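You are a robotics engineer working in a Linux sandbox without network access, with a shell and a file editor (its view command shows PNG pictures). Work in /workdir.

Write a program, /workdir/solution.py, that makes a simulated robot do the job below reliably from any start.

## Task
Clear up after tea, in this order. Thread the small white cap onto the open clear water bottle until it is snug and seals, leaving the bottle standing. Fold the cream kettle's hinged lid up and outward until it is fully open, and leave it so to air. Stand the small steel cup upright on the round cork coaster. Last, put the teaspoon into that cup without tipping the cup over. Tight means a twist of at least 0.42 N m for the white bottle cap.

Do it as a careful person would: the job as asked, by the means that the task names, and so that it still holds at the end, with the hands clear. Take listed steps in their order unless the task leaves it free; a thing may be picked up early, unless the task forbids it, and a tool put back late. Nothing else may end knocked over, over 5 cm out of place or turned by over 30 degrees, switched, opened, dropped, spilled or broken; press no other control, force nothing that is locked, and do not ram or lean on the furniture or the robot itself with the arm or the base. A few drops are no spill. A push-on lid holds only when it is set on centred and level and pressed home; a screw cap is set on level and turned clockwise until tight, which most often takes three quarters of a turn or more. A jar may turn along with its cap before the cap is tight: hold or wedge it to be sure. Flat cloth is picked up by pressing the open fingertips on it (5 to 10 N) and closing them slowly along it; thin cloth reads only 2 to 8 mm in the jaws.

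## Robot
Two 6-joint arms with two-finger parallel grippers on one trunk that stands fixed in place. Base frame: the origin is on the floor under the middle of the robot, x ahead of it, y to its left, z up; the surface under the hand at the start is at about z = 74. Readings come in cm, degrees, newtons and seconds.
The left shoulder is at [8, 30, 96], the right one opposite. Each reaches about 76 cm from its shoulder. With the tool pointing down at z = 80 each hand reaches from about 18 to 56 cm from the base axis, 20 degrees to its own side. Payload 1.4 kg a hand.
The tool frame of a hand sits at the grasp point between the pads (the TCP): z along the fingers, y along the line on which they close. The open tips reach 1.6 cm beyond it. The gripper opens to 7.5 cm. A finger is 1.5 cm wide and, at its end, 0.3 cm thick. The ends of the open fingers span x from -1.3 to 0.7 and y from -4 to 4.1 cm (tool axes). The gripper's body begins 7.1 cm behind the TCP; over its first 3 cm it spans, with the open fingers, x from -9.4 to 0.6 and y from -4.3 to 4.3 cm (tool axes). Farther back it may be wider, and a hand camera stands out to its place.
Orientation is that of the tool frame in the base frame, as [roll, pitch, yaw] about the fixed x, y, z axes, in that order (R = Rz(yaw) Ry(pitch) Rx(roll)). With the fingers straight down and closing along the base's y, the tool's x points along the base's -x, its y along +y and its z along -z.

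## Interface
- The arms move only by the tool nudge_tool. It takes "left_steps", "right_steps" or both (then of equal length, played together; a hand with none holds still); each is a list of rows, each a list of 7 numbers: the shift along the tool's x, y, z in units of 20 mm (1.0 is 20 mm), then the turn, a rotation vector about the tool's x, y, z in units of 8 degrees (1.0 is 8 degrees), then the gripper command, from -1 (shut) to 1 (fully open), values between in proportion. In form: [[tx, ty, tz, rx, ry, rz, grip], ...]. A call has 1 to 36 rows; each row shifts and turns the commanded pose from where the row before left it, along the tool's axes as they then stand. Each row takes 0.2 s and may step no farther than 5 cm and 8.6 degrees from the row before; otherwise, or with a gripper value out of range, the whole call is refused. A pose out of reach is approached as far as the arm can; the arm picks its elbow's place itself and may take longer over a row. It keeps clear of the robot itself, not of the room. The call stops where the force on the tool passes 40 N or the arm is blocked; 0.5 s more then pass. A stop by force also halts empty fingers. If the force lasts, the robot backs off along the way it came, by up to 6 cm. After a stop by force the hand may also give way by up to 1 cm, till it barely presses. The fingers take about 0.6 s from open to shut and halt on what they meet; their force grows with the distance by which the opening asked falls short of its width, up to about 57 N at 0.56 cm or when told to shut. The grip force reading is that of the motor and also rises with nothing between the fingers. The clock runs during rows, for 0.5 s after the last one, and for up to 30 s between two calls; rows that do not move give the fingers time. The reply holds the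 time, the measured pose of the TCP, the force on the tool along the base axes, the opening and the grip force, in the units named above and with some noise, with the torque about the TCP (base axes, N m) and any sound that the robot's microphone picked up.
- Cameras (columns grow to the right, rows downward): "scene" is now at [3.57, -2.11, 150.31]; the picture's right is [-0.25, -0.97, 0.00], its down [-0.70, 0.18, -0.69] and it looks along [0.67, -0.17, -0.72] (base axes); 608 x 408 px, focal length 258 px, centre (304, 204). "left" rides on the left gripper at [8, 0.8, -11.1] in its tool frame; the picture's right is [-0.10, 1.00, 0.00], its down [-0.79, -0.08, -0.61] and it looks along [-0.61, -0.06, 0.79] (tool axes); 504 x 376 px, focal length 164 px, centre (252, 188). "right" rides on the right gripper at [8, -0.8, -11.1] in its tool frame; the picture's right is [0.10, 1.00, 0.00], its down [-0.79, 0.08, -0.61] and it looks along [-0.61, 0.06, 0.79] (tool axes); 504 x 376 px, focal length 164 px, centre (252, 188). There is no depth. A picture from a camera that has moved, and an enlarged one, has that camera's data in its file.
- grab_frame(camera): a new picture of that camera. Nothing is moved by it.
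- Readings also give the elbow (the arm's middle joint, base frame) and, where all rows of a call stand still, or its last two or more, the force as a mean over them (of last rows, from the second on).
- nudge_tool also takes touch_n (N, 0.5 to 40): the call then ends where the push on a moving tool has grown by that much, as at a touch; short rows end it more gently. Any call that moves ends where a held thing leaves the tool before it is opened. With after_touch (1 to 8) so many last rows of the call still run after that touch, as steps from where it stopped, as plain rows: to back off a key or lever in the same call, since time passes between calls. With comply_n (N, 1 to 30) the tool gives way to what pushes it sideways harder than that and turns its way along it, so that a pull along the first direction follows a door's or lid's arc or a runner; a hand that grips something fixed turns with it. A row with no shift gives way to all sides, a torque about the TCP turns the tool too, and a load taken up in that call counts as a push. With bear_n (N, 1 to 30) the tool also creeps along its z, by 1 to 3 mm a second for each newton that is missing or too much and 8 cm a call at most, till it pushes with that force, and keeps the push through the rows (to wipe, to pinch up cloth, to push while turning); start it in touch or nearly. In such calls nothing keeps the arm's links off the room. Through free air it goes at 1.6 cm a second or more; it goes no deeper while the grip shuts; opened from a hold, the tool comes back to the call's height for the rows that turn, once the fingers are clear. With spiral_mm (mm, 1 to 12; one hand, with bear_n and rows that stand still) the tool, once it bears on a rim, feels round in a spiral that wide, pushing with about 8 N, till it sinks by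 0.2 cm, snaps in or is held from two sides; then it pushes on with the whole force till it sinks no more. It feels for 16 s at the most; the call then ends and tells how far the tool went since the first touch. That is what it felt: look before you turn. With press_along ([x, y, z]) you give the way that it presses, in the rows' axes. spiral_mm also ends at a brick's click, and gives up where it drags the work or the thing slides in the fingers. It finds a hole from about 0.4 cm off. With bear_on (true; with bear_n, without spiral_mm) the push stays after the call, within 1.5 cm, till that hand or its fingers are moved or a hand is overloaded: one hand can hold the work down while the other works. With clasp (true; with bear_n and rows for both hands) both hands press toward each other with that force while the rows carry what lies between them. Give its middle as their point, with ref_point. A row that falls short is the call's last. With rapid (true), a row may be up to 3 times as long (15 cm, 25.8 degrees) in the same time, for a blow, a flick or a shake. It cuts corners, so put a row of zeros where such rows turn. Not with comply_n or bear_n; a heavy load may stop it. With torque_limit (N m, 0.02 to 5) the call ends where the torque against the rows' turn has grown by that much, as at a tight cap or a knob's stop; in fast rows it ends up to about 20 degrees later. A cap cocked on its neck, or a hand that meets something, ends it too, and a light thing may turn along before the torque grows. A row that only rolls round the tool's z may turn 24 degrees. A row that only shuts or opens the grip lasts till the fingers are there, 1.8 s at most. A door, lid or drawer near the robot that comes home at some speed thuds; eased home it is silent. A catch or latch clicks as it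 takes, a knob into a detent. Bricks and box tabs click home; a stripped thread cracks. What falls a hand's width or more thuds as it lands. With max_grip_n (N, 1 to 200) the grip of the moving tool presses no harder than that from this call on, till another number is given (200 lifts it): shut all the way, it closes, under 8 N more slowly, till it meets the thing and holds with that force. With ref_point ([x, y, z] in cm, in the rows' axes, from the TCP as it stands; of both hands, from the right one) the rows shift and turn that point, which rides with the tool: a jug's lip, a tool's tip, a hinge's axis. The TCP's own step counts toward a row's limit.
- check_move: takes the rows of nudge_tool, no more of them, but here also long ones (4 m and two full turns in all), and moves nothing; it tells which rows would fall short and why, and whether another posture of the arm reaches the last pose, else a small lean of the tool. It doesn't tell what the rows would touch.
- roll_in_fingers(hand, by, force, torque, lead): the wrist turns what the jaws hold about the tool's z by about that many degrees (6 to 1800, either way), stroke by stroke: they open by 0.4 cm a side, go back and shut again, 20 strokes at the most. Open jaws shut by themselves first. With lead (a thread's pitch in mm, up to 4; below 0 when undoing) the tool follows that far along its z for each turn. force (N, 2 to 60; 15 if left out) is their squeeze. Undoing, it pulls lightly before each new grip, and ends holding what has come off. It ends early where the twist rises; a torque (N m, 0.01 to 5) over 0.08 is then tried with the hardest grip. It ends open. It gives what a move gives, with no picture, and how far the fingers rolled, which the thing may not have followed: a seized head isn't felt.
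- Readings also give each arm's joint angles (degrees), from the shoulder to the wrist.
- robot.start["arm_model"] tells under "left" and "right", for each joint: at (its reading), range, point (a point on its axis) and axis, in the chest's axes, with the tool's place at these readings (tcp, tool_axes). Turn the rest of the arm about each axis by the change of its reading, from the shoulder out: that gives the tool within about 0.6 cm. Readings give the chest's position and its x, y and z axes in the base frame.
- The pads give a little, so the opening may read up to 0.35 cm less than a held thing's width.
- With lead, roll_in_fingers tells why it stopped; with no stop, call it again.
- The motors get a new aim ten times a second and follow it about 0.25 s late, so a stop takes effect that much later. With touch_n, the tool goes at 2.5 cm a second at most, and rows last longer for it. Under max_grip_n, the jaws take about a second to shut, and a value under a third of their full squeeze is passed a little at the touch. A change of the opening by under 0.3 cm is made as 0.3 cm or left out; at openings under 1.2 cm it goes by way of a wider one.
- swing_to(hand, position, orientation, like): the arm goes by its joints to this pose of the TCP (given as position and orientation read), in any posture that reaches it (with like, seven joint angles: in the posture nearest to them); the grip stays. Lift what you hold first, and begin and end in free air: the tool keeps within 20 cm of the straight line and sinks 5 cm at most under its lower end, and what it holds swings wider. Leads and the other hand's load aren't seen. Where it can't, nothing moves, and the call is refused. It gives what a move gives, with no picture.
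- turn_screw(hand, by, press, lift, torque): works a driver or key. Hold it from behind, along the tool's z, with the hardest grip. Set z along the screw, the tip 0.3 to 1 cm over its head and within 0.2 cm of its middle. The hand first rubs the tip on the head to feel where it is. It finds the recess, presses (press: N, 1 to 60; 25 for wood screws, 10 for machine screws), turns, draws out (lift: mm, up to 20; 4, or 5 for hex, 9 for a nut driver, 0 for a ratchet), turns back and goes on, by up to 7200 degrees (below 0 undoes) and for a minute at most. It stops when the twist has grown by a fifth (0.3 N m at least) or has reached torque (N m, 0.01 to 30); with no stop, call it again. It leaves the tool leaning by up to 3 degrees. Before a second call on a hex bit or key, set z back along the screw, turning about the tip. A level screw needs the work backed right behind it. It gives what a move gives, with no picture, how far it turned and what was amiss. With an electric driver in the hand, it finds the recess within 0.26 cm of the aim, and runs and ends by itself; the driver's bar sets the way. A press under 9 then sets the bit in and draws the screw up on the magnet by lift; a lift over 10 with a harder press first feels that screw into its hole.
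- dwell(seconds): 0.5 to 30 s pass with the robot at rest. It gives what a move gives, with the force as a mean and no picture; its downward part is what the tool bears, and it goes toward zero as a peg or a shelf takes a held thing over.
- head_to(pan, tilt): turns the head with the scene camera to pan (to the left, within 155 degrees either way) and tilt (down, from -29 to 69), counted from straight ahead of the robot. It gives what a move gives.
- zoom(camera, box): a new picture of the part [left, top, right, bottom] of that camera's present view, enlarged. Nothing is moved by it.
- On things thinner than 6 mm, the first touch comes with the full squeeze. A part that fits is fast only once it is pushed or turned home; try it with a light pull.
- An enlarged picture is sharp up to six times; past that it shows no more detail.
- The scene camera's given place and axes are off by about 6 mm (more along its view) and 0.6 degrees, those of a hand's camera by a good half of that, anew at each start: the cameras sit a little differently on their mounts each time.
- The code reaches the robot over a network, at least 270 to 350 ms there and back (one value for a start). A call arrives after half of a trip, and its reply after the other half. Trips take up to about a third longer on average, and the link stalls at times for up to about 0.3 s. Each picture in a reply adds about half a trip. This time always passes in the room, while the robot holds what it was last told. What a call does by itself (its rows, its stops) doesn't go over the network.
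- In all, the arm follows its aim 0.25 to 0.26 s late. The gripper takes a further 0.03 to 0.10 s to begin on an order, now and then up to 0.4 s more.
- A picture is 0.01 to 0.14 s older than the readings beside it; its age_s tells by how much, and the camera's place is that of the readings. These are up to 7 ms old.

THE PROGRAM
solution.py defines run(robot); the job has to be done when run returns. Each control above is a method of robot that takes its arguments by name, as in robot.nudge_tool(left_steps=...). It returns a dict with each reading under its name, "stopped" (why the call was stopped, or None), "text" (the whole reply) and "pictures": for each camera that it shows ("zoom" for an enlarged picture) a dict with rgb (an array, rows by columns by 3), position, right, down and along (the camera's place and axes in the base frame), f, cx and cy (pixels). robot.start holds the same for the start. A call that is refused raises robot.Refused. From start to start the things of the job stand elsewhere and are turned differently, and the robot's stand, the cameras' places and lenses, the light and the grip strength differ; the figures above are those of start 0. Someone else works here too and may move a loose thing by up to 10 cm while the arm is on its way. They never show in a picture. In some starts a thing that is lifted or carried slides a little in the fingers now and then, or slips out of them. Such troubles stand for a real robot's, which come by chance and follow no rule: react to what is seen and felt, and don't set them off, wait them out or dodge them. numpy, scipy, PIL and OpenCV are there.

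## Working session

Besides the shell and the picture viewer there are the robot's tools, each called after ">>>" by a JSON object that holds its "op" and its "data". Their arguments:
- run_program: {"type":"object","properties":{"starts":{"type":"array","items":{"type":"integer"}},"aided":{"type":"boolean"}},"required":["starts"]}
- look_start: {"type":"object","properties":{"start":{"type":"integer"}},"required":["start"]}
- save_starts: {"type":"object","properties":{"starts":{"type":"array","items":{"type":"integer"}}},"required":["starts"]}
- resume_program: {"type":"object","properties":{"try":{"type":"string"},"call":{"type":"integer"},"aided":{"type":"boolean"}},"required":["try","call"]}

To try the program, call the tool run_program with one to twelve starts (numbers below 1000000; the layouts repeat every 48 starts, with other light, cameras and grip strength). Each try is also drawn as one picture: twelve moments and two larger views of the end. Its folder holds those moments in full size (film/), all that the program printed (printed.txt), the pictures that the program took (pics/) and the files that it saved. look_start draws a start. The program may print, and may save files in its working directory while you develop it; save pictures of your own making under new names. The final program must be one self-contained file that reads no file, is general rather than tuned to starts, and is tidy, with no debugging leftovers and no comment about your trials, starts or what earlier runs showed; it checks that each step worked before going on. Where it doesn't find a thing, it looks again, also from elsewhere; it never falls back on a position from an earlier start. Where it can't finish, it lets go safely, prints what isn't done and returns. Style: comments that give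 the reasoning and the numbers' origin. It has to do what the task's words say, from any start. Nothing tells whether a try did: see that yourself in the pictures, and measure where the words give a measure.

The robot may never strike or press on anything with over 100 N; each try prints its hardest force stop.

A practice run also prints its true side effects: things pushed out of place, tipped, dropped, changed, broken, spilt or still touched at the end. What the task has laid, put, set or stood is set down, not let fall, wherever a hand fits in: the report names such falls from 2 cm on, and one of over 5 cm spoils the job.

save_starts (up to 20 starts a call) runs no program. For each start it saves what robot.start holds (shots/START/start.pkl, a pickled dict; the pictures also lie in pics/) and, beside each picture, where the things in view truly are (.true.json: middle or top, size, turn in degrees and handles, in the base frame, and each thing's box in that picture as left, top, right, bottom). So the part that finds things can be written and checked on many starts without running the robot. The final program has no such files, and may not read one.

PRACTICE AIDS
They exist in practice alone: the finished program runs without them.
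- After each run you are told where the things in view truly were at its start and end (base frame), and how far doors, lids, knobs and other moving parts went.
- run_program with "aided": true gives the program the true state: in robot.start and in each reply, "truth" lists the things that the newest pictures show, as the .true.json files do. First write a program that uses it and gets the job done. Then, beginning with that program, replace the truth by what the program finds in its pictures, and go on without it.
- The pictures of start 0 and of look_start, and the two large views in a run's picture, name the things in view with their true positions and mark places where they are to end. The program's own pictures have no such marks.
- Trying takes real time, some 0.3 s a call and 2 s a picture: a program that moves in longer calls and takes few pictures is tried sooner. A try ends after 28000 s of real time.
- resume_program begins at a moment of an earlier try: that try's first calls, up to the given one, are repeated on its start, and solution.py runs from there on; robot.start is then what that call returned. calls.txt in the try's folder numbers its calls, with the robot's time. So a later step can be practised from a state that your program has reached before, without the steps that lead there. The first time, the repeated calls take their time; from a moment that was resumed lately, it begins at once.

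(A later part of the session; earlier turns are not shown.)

```bash
cd /workdir; wc -l dev/src/*; cat dev/build.sh dev/sum.sh
```

```text
   15 dev/src/00_head.py
  125 dev/src/10_geometry.py
   95 dev/src/20_arm.py
  155 dev/src/30_view.py
  180 dev/src/40_things.py
  292 dev/src/50_hand.py
  118 dev/src/60_rig.py
   82 dev/src/65_find.py
  108 dev/src/68_carry.py
  203 dev/src/70_bottle.py
  160 dev/src/75_kettle.py
   93 dev/src/80_cup.py
   65 dev/src/85_run.py
   52 dev/src/90_debug.py
 1743 total
#!/bin/bash
# build.sh final | build.sh extra.py...
cd /workdir
if [ "$1" = final ]; then cat dev/src/[0-8]*.py | grep -v '^ *log(' | grep -v '# dev$' > solution.py; else cat dev/src/*.py "$@" > solution.py; fi
python3 -m py_compile solution.py && wc -l solution.py
#!/bin/bash
# sum.sh RUNPREFIX : one compact block per start
for d in /workdir/runs/$1*; do f=$d/log.txt; echo "== $(basename $d)"
grep -h "^hold\|^cap \|^hand sees\|^seat" $f | sed 's/water bottle:.*//' | tr '\n' '|' | tr -s ' '; echo
grep -h "^stroke" $f | awk '{printf "%s/%s ", $3*-$2, $4}'; grep -h "^tug" $f | tail -1 | cut -c1-30 | tr '\n' ' '; grep -h "^lid" $f | awk '{printf "L%s/%s ", $2, $3}'; echo
grep -h "^SETBACK\|plan " $f | tr '\n' '|' | cut -c1-700; echo
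done
```

```bash
cd /workdir; cat dev/src/00_head.py dev/src/10_geometry.py dev/src/20_arm.py dev/src/30_view.py
```

```text
"""Clear up after tea: cap the bottle, open the kettle, cup on coaster, spoon in cup.

Lengths are in cm in the base frame; angles are in degrees unless a line says otherwise.
"""
from collections import namedtuple
from contextlib import suppress
from functools import cached_property

import cv2
import numpy as np
from scipy.optimize import least_squares
from scipy.sparse.csgraph import dijkstra
from scipy.spatial.distance import cdist
from scipy.spatial.transform import Rotation


# ---------------------------------------------------------------------------- geometry

TABLE = 74.0
UP = np.array([0.0, 0.0, 1.0])
SIDE = {"left": 1.0, "right": -1.0}
OTHER = {"left": "right", "right": "left"}


def about(axis, angle):
    """Rotation matrices about coordinate axis 0, 1 or 2; angle may be an array."""
    angle = np.radians(angle)
    i, j = (axis + 1) % 3, (axis + 2) % 3
    R = np.zeros(np.shape(angle) + (3, 3))
    R[..., axis, axis] = 1
    R[..., i, i] = R[..., j, j] = np.cos(angle)
    R[..., j, i] = np.sin(angle)
    R[..., i, j] = -np.sin(angle)
    return R


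def turned(vector):
    """Rotation matrix of a rotation vector."""
    return Rotation.from_rotvec(vector, degrees=True).as_matrix()


def turn_of(R):
    """Rotation vector of a rotation matrix."""
    return Rotation.from_matrix(R).as_rotvec(degrees=True)


def aim(heading, lean=0.0, bank=0.0):
    """Tool axes with the fingers down, tipped toward `heading` by `lean` and sideways by `bank`.

    Without bank the jaws close along a level line, across the heading.
    """
    return about(2, heading) @ about(0, bank) @ about(1, 180 - np.asarray(lean, float))


def level(heading):
    """Level unit vectors that point along the headings."""
    return about(2, heading)[..., 0]


def bearing(vector):
    return np.degrees(np.arctan2(vector[..., 1], vector[..., 0]))


def heading_of(R):
    """The heading of tool axes, whatever their lean."""
    return wrap(bearing(R[..., 1]) - 90)


def wrap(angle):
    return (angle + 180) % 360 - 180


def ramp(value, zero, one):
    """0 at `zero`, 1 at `one`, straight in between."""
    return np.clip((value - zero) / (one - zero), 0, 1)


def grid(*values):
    """All combinations of the values, as one flat array for each."""
    return [v.ravel().astype(float) for v in np.meshgrid(*values, indexing="ij")]


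class Pose:
    """A frame (or an array of frames): origin p and axes R."""

    def __init__(self, p, R):
        self.p, self.R = np.asarray(p, float), np.asarray(R, float)

    def __matmul__(self, other):
        return Pose(self.at(other.p), self.R @ other.R)

    def __getitem__(self, index):
        return Pose(np.broadcast_to(self.p, self.R.shape[:-1])[index], self.R[index])

    def at(self, local):
        """Where a point given in this frame lies."""
        return self.p + (self.R @ np.asarray(local, float)[..., None])[..., 0]

    def inverse(self):
        back = np.swapaxes(self.R, -1, -2)
        return Pose(-(back @ self.p[..., None])[..., 0], back)

    def shifted(self, by):
        return Pose(self.p + by, self.R)

    def corrected(self, error):
        """Shifted by error[:3] and turned about its origin by the rotation vector error[3:]."""
        return Pose(self.p + error[:3], turned(error[3:]) @ self.R)

    def error_to(self, other):
        return np.r_[other.p - self.p, turn_of(other.R @ self.R.T)]

    def distance(self, other, per_degree=0.1):
        error = self.error_to(other)
        return max(np.linalg.norm(error[:3]), per_degree * np.linalg.norm(error[3:]))

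    def swung(self, pivot, R):
        """Turned by R about the point `pivot`."""
        return Pose(pivot + (R @ (self.p - pivot)[..., None])[..., 0], R @ self.R)


def placing(local, point, R):
    """The pose with axes R that puts its own point `local` on `point`."""
    return Pose(point - R @ np.asarray(local, float), R)


def between_poses(poses, step, turn):
    """The poses with as many more between them as keep each step within `step` cm and `turn` degrees."""
    path = [poses[0]]
    for here, there in zip(poses, poses[1:]):
        count = max(1, int(np.ceil(here.distance(there, step / turn) / step)))
        path += [here.corrected(here.error_to(there) * k / count) for k in range(1, count + 1)]
    return path


def on_table(camera, rays):
    """Where rays, given in a camera's axes, meet the table."""
    rays = rays @ camera.R.T
    return camera.p + rays * (TABLE - camera.p[2]) / np.minimum(rays[..., 2:], -1e-3)


# ---------------------------------------------------------------------------- arm model

# Link lengths and joint ranges as in robot.start["arm_model"]. The joints used here are heading,
# shoulder, elbow, wrist pitch, wrist yaw (0 is straight) and roll.
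ARM_BASE = {hand: np.array([6.0, 30.0 * side, 96.0]) for hand, side in SIDE.items()}
SHOULDER, UPPER_ARM, WRIST = 2.0, 26.4, 7.4
FOREARM = np.array([-6.0, 0.0, 24.5])
HAND = np.array([4.4, 0.0, 16.6])
ELBOW_STRAIGHT = np.degrees(np.arctan2(-FOREARM[0], FOREARM[2]))
JOINT_LOW = np.array([-140, -88, ELBOW_STRAIGHT + 8, -88, -88, -118])  # a straight arm is slow to come to rest
JOINT_HIGH = np.array([140, 118, 175, 88, 88, 118])
OPEN = 7.5


def links(hand, q):
    """Shoulder, elbow, wrist pitch point, wrist yaw frame and tool frame at the joint angles q."""
    q = np.asarray(q, float)
    plane = about(2, q[..., 0])
    shoulder = ARM_BASE[hand] + SHOULDER * plane[..., 0]
    elbow = shoulder + UPPER_ARM * (plane @ about(1, q[..., 1]))[..., 2]
    wrist = elbow + plane @ about(1, q[..., 1] + q[..., 2]) @ FOREARM
    R = plane @ about(1, q[..., 1] + q[..., 2] + q[..., 3])
    yaw = Pose(wrist + WRIST * R[..., 2], R)
    R = R @ about(0, q[..., 4]) @ about(2, q[..., 5])
    return shoulder, elbow, wrist, yaw, Pose(yaw.p + R @ HAND, R)


def forward(hand, q):
    return links(hand, q)[-1]


def inverse(hand, tool):
    """Joint angles (elbow up) for tool poses. Out of reach, the elbow angle leaves its range."""
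    centre = tool.p - tool.R @ HAND - ARM_BASE[hand]
    heading = bearing(centre)
    M = about(2, -heading) @ tool.R
    pitch = np.arctan2(M[..., 0, 2], M[..., 2, 2]) % (2 * np.pi)
    out = np.hypot(centre[..., 0], centre[..., 1]) - SHOULDER - WRIST * np.sin(pitch)
    up = centre[..., 2] - WRIST * np.cos(pitch)
    fore = np.linalg.norm(FOREARM)
    cosine = (out ** 2 + up ** 2 - UPPER_ARM ** 2 - fore ** 2) / (2 * UPPER_ARM * fore)
    bend = np.sign(1 - cosine) * np.arccos(np.clip(1 - np.abs(1 - cosine), -1, 1))
    shoulder = np.degrees(np.arctan2(out, up) - np.arctan2(fore * np.sin(bend), UPPER_ARM + fore * np.cos(bend)))
    elbow = np.degrees(bend) + ELBOW_STRAIGHT
    return np.stack([heading, shoulder, elbow, np.degrees(pitch) - shoulder - elbow,
                     -np.degrees(np.arcsin(np.clip(M[..., 1, 2], -1, 1))),
                     np.degrees(np.arctan2(M[..., 1, 0], M[..., 1, 1]))], -1)


def slack(q):
    """Degrees left to the nearest end of a joint's range."""
    return np.minimum(q - JOINT_LOW, JOINT_HIGH - q).min(-1)


# The hand as balls (x, y, z, radius in tool axes), from the given outline and from side views.
# A finger's y counts outward from its pad.
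FINGER_BALLS = np.array([[-0.3, 0.2, 0.9, 0.7], [-0.5, 0.5, -0.6, 1.0], [-1.2, 0.9, -2.4, 1.5],
                         [-2.3, 1.4, -4.8, 2.2], [-1.6, 1.6, -7.8, 2.2], [-6.4, 1.2, -8.4, 2.4]])
FINGER_COUNT = 8  # the first so many of an arm's balls are the fingers proper
PALM_BALLS = np.array([[-2.2, 0, -9.0, 3.0], [-6.6, 0, -9.0, 3.0], [-4.4, 0, -12.5, 3.3], [-4.4, 0, -16.6, 3.5],
                       [1.0, 0, -12.5, 1.3], [3.5, 0, -12.3, 1.3], [6.0, 0, -12.1, 1.3], [8.6, 0, -11.9, 2.1]])


def arm_balls(hand, q, gap, load=None):
    """Middles and radii of balls that cover an arm; `load` adds balls that ride with the tool."""
    shoulder, elbow, wrist, yaw, tool = links(hand, q)
    finger = FINGER_BALLS + [0, gap / 2, 0, 0]
    fingers = np.stack([finger, finger * [1, -1, 1, 1]], 1).reshape(-1, 4)
    riding = np.vstack([fingers, PALM_BALLS] + ([] if load is None else [load]))
    along = [wrist + (elbow - wrist) * t for t in (0, 0.2, 0.4, 0.6, 0.8, 1)]
    along += [elbow + (shoulder - elbow) * t for t in (0.25, 0.5, 0.75)]
    along += [yaw.at([-6.3, 0, 0]), yaw.at([-5.5, 0, -4.0])]  # the wrist yaw motor
    radii = [4.3, 4, 4, 4, 4.5, 5.5, 4.5, 4.5, 4.5, 4.0, 3.5]
    middles = tool.p[..., None, :] + riding[:, :3] @ np.swapaxes(tool.R, -1, -2)
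    return np.concatenate([middles, np.stack(along, -2)], -2), np.r_[riding[:, 3], radii]


def gap_to_posts(points, posts):
    """Distance from each point to the nearest of some upright cylinders (x, y, radius, top)."""
    x, y, radius, top = np.transpose(posts)
    aside = np.hypot(points[..., :1] - x, points[..., 1:2] - y) - radius
    above = points[..., 2:] - top
    return (np.hypot(np.maximum(aside, 0), np.maximum(above, 0)) + np.minimum(np.maximum(aside, above), 0)).min(-1)


def gap_to_trunk(points):
    """Distance from each point to the beam that carries the arms; check_move shows where that ends."""
    beyond = points[..., [0, 2]] - [16.0, 87.5]
    return np.linalg.norm(np.maximum(beyond, 0), axis=-1) + np.minimum(beyond.max(-1), 0)


def gap_to_balls(points, middles, radii):
    """Distance from each point to an arm, less 1 cm: the robot refuses to come very near itself."""
    return (cdist(points.reshape(-1, 3), middles) - radii).min(-1).reshape(points.shape[:-1]) - 1.0

# ---------------------------------------------------------------------------- pictures

# What a hand covers in a picture (tool axes; a finger's y counts outward from its pad).
FINGER_OUTLINE = np.array([[0.5, -0.15, 1.9], [0.5, 0.55, 1.9], [-1.2, -0.15, 1.6], [-5.5, -0.15, -5.0],
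                           [0.7, -0.15, -7.0], [0.7, 3.4, -6.5], [0.7, 3.4, -8.5]])
PALM_OUTLINE = np.array([[x, y, z] for x in (0.7, -9.6) for y in (-6.0, 6.0) for z in (-6.9, -14.0)])


class View:
    """A picture with its camera pose (axes: right, down, along)."""

    def __init__(self, picture):
        self.rgb = np.asarray(picture["rgb"])
        self.f = picture["f"]
        self.centre = np.array([picture["cx"], picture["cy"]])
        axes = np.column_stack([picture["right"], picture["down"], picture["along"]])
        self.given = self.pose = Pose(picture["position"], Rotation.from_matrix(axes).as_matrix())
        self.size = np.array(self.rgb.shape[1::-1])
        self.seen = np.ones(self.rgb.shape[:2], np.float32)  # 0 where the robot is in the way
        # Ratios of the colours don't change in shadow; the 6 tames the grain in dark places.
        log = np.log(cv2.GaussianBlur(self.rgb.astype(np.float32), (0, 0), 0.7) + 6)
        self.tint = np.dstack([log[..., 0] - log[..., 1], log[..., 1] - log[..., 2], log[..., 1]])
        self.pale = log[..., 2] - log[..., 0]  # every thing of the job is less red than the wood
        reddish = self.tint[(self.tint[..., 0] > 0.6) & (self.tint[..., 2] > 2.8)]
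        self.wood_seen = len(reddish) > 5000
        self.wood_tint = np.median(reddish, 0) if self.wood_seen else np.array([0.85, 0.6, 3.7], np.float32)

    def project(self, points, pose=None):
        pose = pose or self.pose
        local = (np.asarray(points) - pose.p) @ pose.R
        pixels = self.centre + self.f * local[..., :2] / np.maximum(local[..., 2:], 0.5)
        return np.where(local[..., 2:] > 0.5, pixels, -1e4)

    def hide_balls(self, middles, radii):
        depth = (middles - self.pose.p) @ self.pose.R[:, 2]
        for pixel, radius, away in zip(self.project(middles), radii, depth):
            if away > 2 * radius and np.abs(pixel).max() < 5000:
                cv2.circle(self.seen, tuple(int(v) for v in pixel), int(1.15 * self.f * radius / away), 0, -1)

    def hide_hull(self, points):
        pixels = self.project(points)
        pixels = pixels[np.abs(pixels).max(1) < 9000]
        if len(pixels) > 2:
            cv2.fillConvexPoly(self.seen, cv2.convexHull(pixels.astype(np.int32)), 0)

    def hide_hand(self, tool, gap):
        finger = FINGER_OUTLINE + [0, gap / 2, 0]
        for corners in (finger, finger * [1, -1, 1], PALM_OUTLINE):
            self.hide_hull(tool.at(corners))

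    def edge_strength(self, pixels, any_edge):
        """How much the picture changes along rows of pixels that lead out of a thing.

        Before the table, only a change toward red counts, which leaves out shadows and glints. With
        `any_edge`, for other backgrounds, each change does, and a strong one little more than a weak one.
        """
        window = np.r_[np.ones(3), 0, -np.ones(3)][None] / 3
        paler, lighter = (cv2.filter2D(sample(image, pixels), -1, window, borderType=cv2.BORDER_REPLICATE)
                          for image in (self.pale, self.tint[..., 2]))
        return 0.4 * np.sqrt(np.hypot(paler, 0.6 * lighter)) if any_edge else paler

    @cached_property
    def colours(self):
        """How well each pixel fits each material, 0 to 1.

        Red, yellow and light are counted from the table's own colour, which takes out the camera's
        cast. Typical values: cork -0.5, -0.1, 0.8; cream -0.6, -0.3, 0.9; steel -0.7, -0.45, 0.1;
        lid -0.8, -0.5, 0.4; bottle -0.8, -0.55, 1.1; cap -0.8, -0.55, 1.7.
        """
        red, yellow, light = np.moveaxis(self.tint - self.wood_tint, -1, 0)
        wood = ramp(red, -0.45, -0.22)
        grey = ramp(red, -0.4, -0.6) * ramp(yellow, -0.22, -0.38)
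        cream = ramp(red, -0.35, -0.5) * ramp(yellow, -0.52, -0.43) * ramp(light, 0.0, 0.4)
        return {"wood": wood, "other": 1 - wood, "grey": grey, "cream": cream, "lid": (1 - wood) * (1 - cream),
                "cork": ramp(red, -0.22, -0.36) * ramp(red, -0.75, -0.62) * ramp(yellow, -0.38, -0.24),
                "dark": grey * ramp(light, 1.3, 0.8),
                "clear": grey * ramp(yellow, -0.35, -0.47) * ramp(light, 0.2, 0.6),
                "white": grey * ramp(light, 0.9, 1.4)}


def sample(image, pixels):
    """The image's values at the pixels (any shape of array), 0 outside it."""
    flat = np.asarray(pixels, np.float32).reshape(-1, 2) - 0.5
    rows = np.pad(flat, ((0, -len(flat) % 512), (0, 0))).reshape(-1, 512, 2)
    values = cv2.remap(np.asarray(image, np.float32), rows, None, cv2.INTER_LINEAR)
    return values.ravel()[:len(flat)].reshape(np.shape(pixels)[:-1])


def blur(image, sigma):
    return cv2.GaussianBlur(image, (0, 0), sigma)


# The table top as a chart of 2.5 mm cells.
CELL = 0.25
CHART = np.stack(np.meshgrid(np.arange(12, 92, CELL), np.arange(-60, 60, CELL), [TABLE], indexing="ij"), -1)[:, :, 0]


def grain(view, pose=None):
    """The wood grain that a view shows, laid on the chart, and the cells where it shows it."""
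    pixels = view.project(CHART, pose)
    bare = cv2.erode((view.colours["wood"] * view.seen > 0.5).astype(np.uint8), np.ones((3, 3), np.uint8))
    shown = (sample(bare, pixels) > 0.99).astype(np.float32)
    light = sample(np.log(view.rgb[..., :2].sum(-1, dtype=np.float32) + 10), pixels)

    def mean(values, sigma):
        return blur(values * shown, sigma) / (blur(shown, sigma) + 1e-4)

    streaks = (mean(light, 0.8) - mean(light, 3.5)) * shown
    return np.clip(streaks / (np.sqrt(mean(streaks ** 2, 6)) + 2e-3), -2.5, 2.5), shown


def match_grain(chart, view, pose, half, reach):
    """Rays of a view's camera and the table points that they show, found by correlating patches of grain."""
    known, known_shown = chart
    streaks, shown = grain(view, pose)
    box = (2 * half + 1,) * 2
    usable = (cv2.blur(shown, box) > 0.8) & (cv2.blur(known_shown, box) > 0.6)
    edge = half + reach
    rays, points = [], []
    for i, j in np.argwhere(usable[edge:-edge:10, edge:-edge:10]) * 10 + edge:
        fit = cv2.matchTemplate(known[i - edge:i + edge + 1, j - edge:j + edge + 1],
                                streaks[i - half:i + half + 1, j - half:j + half + 1], cv2.TM_CCORR_NORMED)
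        a, b = np.unravel_index(fit.argmax(), fit.shape)
        if min(a, b) > 0 and max(a, b) < 2 * reach and fit[a, b] > 0.4:
            tops = [0.5 * (v[0] - v[2]) / min(v[0] - 2 * v[1] + v[2], -1e-6)
                    for v in (fit[a - 1:a + 2, b], fit[a, b - 1:b + 2])]
            rays.append((CHART[i, j] - pose.p) @ pose.R)
            points.append(CHART[i, j] + CELL * np.array([a - reach + tops[0], b - reach + tops[1], 0]))
    return np.reshape(rays, (-1, 3)), np.reshape(points, (-1, 3))


def register(chart, view, rough):
    """A camera's true pose from the grain, with the matches that agree; None if too few do.

    `rough` is for a pose that may be off by several degrees, which is up to 6 cm on the table.
    """
    rounds = [(14, 26, (2.0, 1.0, 0.5))] * rough + [(14, 8, (0.5, 0.2)), (12, 3, (0.1,))]
    spread = np.array([2, 2, 2, 6, 6, 6]) * (1.0 if rough else 0.25)
    error = np.zeros(6)
    for half, reach, scales in rounds:
        rays, points = match_grain(chart, view, view.pose.corrected(error), half, reach)
        if len(rays) < 25:
            return None

        def misses(e):
            return (on_table(view.pose.corrected(e), rays) - points)[:, :2]

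        for scale in scales:
            error = least_squares(lambda e: np.r_[misses(e).ravel(), scale * e / spread], error,
                                  loss="cauchy", f_scale=scale).x
    good = np.linalg.norm(misses(error), axis=1) < 0.15
    if good.sum() < 25 or good.mean() < 0.5:
        return None
    return view.pose.corrected(error), rays[good], points[good]
```

```bash
cd /workdir; cat dev/src/40_things.py
```

```text
# ---------------------------------------------------------------------------- things

def ring(radius, z, x=0.0, length=None):
    """Points round a level circle, or round an ellipse with the half `length` along x."""
    return level(np.arange(0, 360, 7.5)) * [length or radius, radius, 0] + [x, 0, z]


def lathe(*profile):
    return np.vstack([ring(radius, z) for radius, z in profile])


def mirrored(*points):
    return np.vstack([points, np.array(points) * [1, -1, 1]])


class Shape:
    """A thing's look in its own frame (origin under its middle, x along its heading).

    Its outline is that of convex `pieces`; `posts` (x, radius, height) cover it as an obstacle.
    It is searched for by the `colour` that lies `inset` inside the outline of its `mark`.
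    """

    def __init__(self, colour, pieces, posts, mark=None, inset=0.5, is_round=True, any_edge=False):
        self.colour, self.pieces, self.posts = colour, pieces, posts
        self.mark, self.inset, self.is_round, self.any_edge = mark or pieces, inset, is_round, any_edge


# All sizes were measured in calibrated close-ups.
BOTTLE_HEIGHT, CAP_HEIGHT, CUP_HEIGHT, CUP_RADIUS, COASTER_HEIGHT = 17.9, 1.7, 5.2, 3.9, 0.6
NECK = lathe((2.0, 15.2), (1.95, BOTTLE_HEIGHT))
BOTTLE = Shape("clear", [lathe((3.15, 0), (3.47, 0.8), (3.52, 12.8), (3.24, 14.0), (2.64, 15.2)), NECK],
               [(0, 3.45, 14.5), (0, 2.2, BOTTLE_HEIGHT + 0.4)])
CAP_SEAT = 16.95  # the height of the cap's lower edge on the start of the thread; tight, it is 0.5 lower
CAPPED_BOTTLE = Shape("clear", BOTTLE.pieces + [lathe((2.18, CAP_SEAT - 0.5), (2.18, CAP_SEAT + 1.2))], BOTTLE.posts)
CAP = Shape("white", [lathe((2.18, 0), (2.18, CAP_HEIGHT))], [(0, 2.2, CAP_HEIGHT)])
COASTER = Shape("cork", [lathe((5.0, 0), (5.0, COASTER_HEIGHT))], [(0, 5.0, COASTER_HEIGHT)])
# The cup's outer wall mirrors what it stands on, so only its rim and inside show.
CUP = Shape("grey", [ring(CUP_RADIUS, CUP_HEIGHT)], [(0, CUP_RADIUS, CUP_HEIGHT)])
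SPOON = Shape("other", [mirrored([-7, 0.3, 0.3], [-6.6, 0.47, 0.3], [-4, 0.42, 0.6]),
                        mirrored([-4, 0.42, 0.6], [2.4, 0.22, 1.2]), ring(1.45, 1.2, 4.65, 2.35)],
              [(-5.5, 1.5, 0.8), (-2.5, 1.5, 1.2), (0.5, 1.5, 1.4), (4.6, 2.4, 1.4)], inset=0.25, is_round=False)
# The kettle heads from its spout to its handle, which is a tube round the given (x, z). Its outline
# runs along its black foot, not the table. Once open, the lid stands before the handle.
KNOB, HINGE = np.array([-1.25, 0, 22.3]), np.array([6.25, 0, 19.9])
HANDLE = np.vstack([lathe((0.4, -1.1), (0.9, -0.7), (1.18, 0), (0.9, 0.7), (0.4, 1.1)) + [x, 0, z]
                    for x, z in ((6.5, 18.5), (9.9, 18.5), (11.7, 17.4), (12.4, 15), (12.6, 7), (11.5, 5.3), (8, 4.4))])
KETTLE = Shape("lid", [lathe((8.0, 1.65), (7.95, 3.0), (6.0, 20.2)), HANDLE],
               [(0, 8.0, 6), (0, 7.5, 13), (0, 6.7, 21), (-6.3, 2.4, 20), (KNOB[0], 1.4, 23.1), (10, 4.0, 20)],
               mark=[ring(6.0, 20.0), mirrored([-8.2, 0.5, 19.6], [-4.5, 3.9, 19.6]), HANDLE[HANDLE[:, 2] > 16]],
               is_round=False, any_edge=True)
OPEN_KETTLE = Shape("lid", KETTLE.pieces[:1], KETTLE.posts + [(6.0, 6.0, 31.5)], any_edge=True)

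SHAPES = {"kettle": KETTLE, "bottle": BOTTLE, "coaster": COASTER, "cup": CUP, "spoon": SPOON, "cap": CAP}

# The ways in which a thing on the table can be off, each scaled by how far it may be.
ON_TABLE = np.diag([3.0, 3.0, 0, 0, 0, 20.0])


def hulls(view, pieces):
    return [piece[cv2.convexHull(view.project(piece).astype(np.float32), returnPoints=False).ravel()]
            for piece in pieces]


def outline(view, pieces, spacing):
    """Points along the outline that the view has of convex pieces, and the outward normals there."""
    rims = hulls(view, pieces)
    points, normals = [], []
    for rim in rims:
        edges = np.roll(rim, -1, 0) - rim
        across = np.cross(edges, rim - view.pose.p)
        run = np.r_[0, np.cumsum(np.linalg.norm(across, axis=1) / np.linalg.norm(rim - view.pose.p, axis=1))]
        at = np.arange(spacing / 2, run[-1], spacing)
        k = np.searchsorted(run, at) - 1
        along = rim[k] + edges[k] * ((at - run[k]) / np.diff(run)[k])[:, None]
        outward = across[k] / np.linalg.norm(across[k], axis=1, keepdims=True)
        free = np.ones(len(at), bool)
        for other in rims:
            if other is not rim:
                walls = np.cross(np.roll(other, -1, 0) - other, other - view.pose.p)
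                free &= ((along + 0.1 * outward - view.pose.p) @ walls.T > 0).any(1)
        points.append(along[free])
        normals.append(outward[free])
    return np.vstack(points), np.vstack(normals)


class Thing:
    """A shape at a pose. A picture has `shown` a share of its outline, and confirmed the share `fit` of that."""

    def __init__(self, shape, pose, fit=0.0, shown=0.0):
        self.shape, self.pose, self.fit, self.shown = shape, pose, fit, shown

    @property
    def p(self):
        return self.pose.p

    @property
    def is_there(self):
        return self.fit > 0.6 and self.shown > 0.25

    @property
    def is_gone(self):
        """Its place is in plain view, and it isn't there."""
        return self.shown > 0.4 and not self.is_there

    def pieces(self):
        return [self.pose.at(piece) for piece in self.shape.pieces]

    def points(self):
        return np.vstack(self.pieces())

    def posts(self):
        tops = [(self.pose.at([x, 0, height]), radius) for x, radius, height in self.shape.posts]
        return [(x, y, radius, top) for (x, y, top), radius in tops]

    def hide(self, view):
        """Masks it in a view, so that it isn't taken for the edge of something else."""
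        for x, y, radius, top in self.posts():
            view.hide_hull(lathe((radius, self.p[2]), (radius, top)) + [x, y, 0])

    def edges(self, view, reach, any_edge):
        """The outline's visible points and normals, and how far outward the picture has its edge there."""
        points, normals = outline(view, self.pieces(), 0.25)
        steps = np.linspace(-1.5, 1.5, 37) * reach
        pixels = view.project(points[:, None] + steps[:, None] * normals[:, None])
        seen = sample(view.seen, pixels) > 0.99
        drop = view.edge_strength(pixels, any_edge) * cv2.erode(seen.astype(np.uint8), np.ones((1, 7), np.uint8))
        best = (drop * np.exp(-0.25 * (steps / reach) ** 2)).argmax(1)
        near = np.maximum(drop, 0) ** 2 * (np.abs(np.arange(37) - best[:, None]) <= 3)
        offset = near @ steps / (near.sum(1) + 1e-9)
        shown = seen[:, 14:23].all(1)
        return points[shown], normals[shown], np.where(drop.max(1) > 0.12, offset, 9.0)[shown], shown.mean()

    def fitted(self, view, ways=ON_TABLE, reach=1.0, any_edge=False):
        """The thing moved along `ways` till its outline lies on edges of the view, sought within about `reach`."""
        thing, amounts = self, np.zeros(len(ways))
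        for reach in np.maximum(reach * np.array([1, 1, 0.6, 0.4, 0.25, 0.25]), 0.25):
            points, normals, offsets, shown = thing.edges(view, reach, any_edge or self.shape.any_edge)
            slopes = np.hstack([normals, np.radians(np.cross(points - thing.p, normals))]) @ ways.T
            change = np.zeros(len(ways))
            for scale in reach * np.array([1.5, 0.8, 0.4, 0.25, 0.25]):
                weights = (offsets < 9) / (1 + ((offsets - slopes @ change) / scale) ** 2) ** 2 / 0.15 ** 2
                change = np.linalg.solve(slopes.T * weights @ slopes + np.eye(len(ways)),
                                         slopes.T * weights @ offsets - amounts)
            amounts += change
            agree = np.abs(offsets - slopes @ change) < 0.15
            thing = Thing(self.shape, self.pose.corrected(amounts @ ways), agree.sum() / max(len(agree), 20), shown)
        return thing


def scan(view, shape, spots, count=3):
    """The likeliest few places for a shape among the spots: its colour inside its outline, none outside."""
    colour = view.colours[shape.colour]
    spots = spots[(np.abs(view.project(spots) / view.size - 0.5) < 0.6).all(1)]
    spots = spots[(spots - view.pose.p + 24 * UP * (shape is KETTLE)) @ view.pose.R[:, 2] > 8]
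    if not len(spots):
        return []
    middle = spots.mean(0)
    facing = bearing(middle - view.pose.p)
    points, normals = outline(view, [Pose(middle, about(2, facing)).at(piece) for piece in shape.mark], 0.8)
    inner, outer = ((points + way * normals - middle) @ about(2, facing) for way in (-shape.inset, 0.6))
    core = view.project(spots + inner[:, 2].mean() * UP)
    spots = spots[sample(colour, core) + 1 - sample(view.seen, core) > 0.3]
    turns = [0] if shape.is_round else np.arange(0, 360, 6.0)
    scores = np.zeros((len(turns), len(spots)))
    for k, turn in enumerate(turns if len(spots) else []):
        poses = Pose(spots[:, None], about(2, bearing(spots - view.pose.p) + turn)[:, None])
        inside, outside = view.project(poses.at(inner)), view.project(poses.at(outer))
        seen = sample(view.seen, inside) * sample(view.seen, outside)
        contrast = sample(colour, inside) - sample(colour, outside)
        scores[k] = (contrast * seen).sum(1) / np.maximum(seen.sum(1), 0.7 * len(inner))
    best = []
    while len(best) < count and scores.size and scores.max() > 0.15:
        k, n = np.unravel_index(scores.argmax(), scores.shape)
        heading = bearing(spots[n] - view.pose.p) + turns[k]
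        best.append(Thing(shape, Pose(spots[n], about(2, heading)), scores[k, n]))
        scores[:, np.linalg.norm(spots - spots[n], axis=1) < 3] = 0
    return best
```

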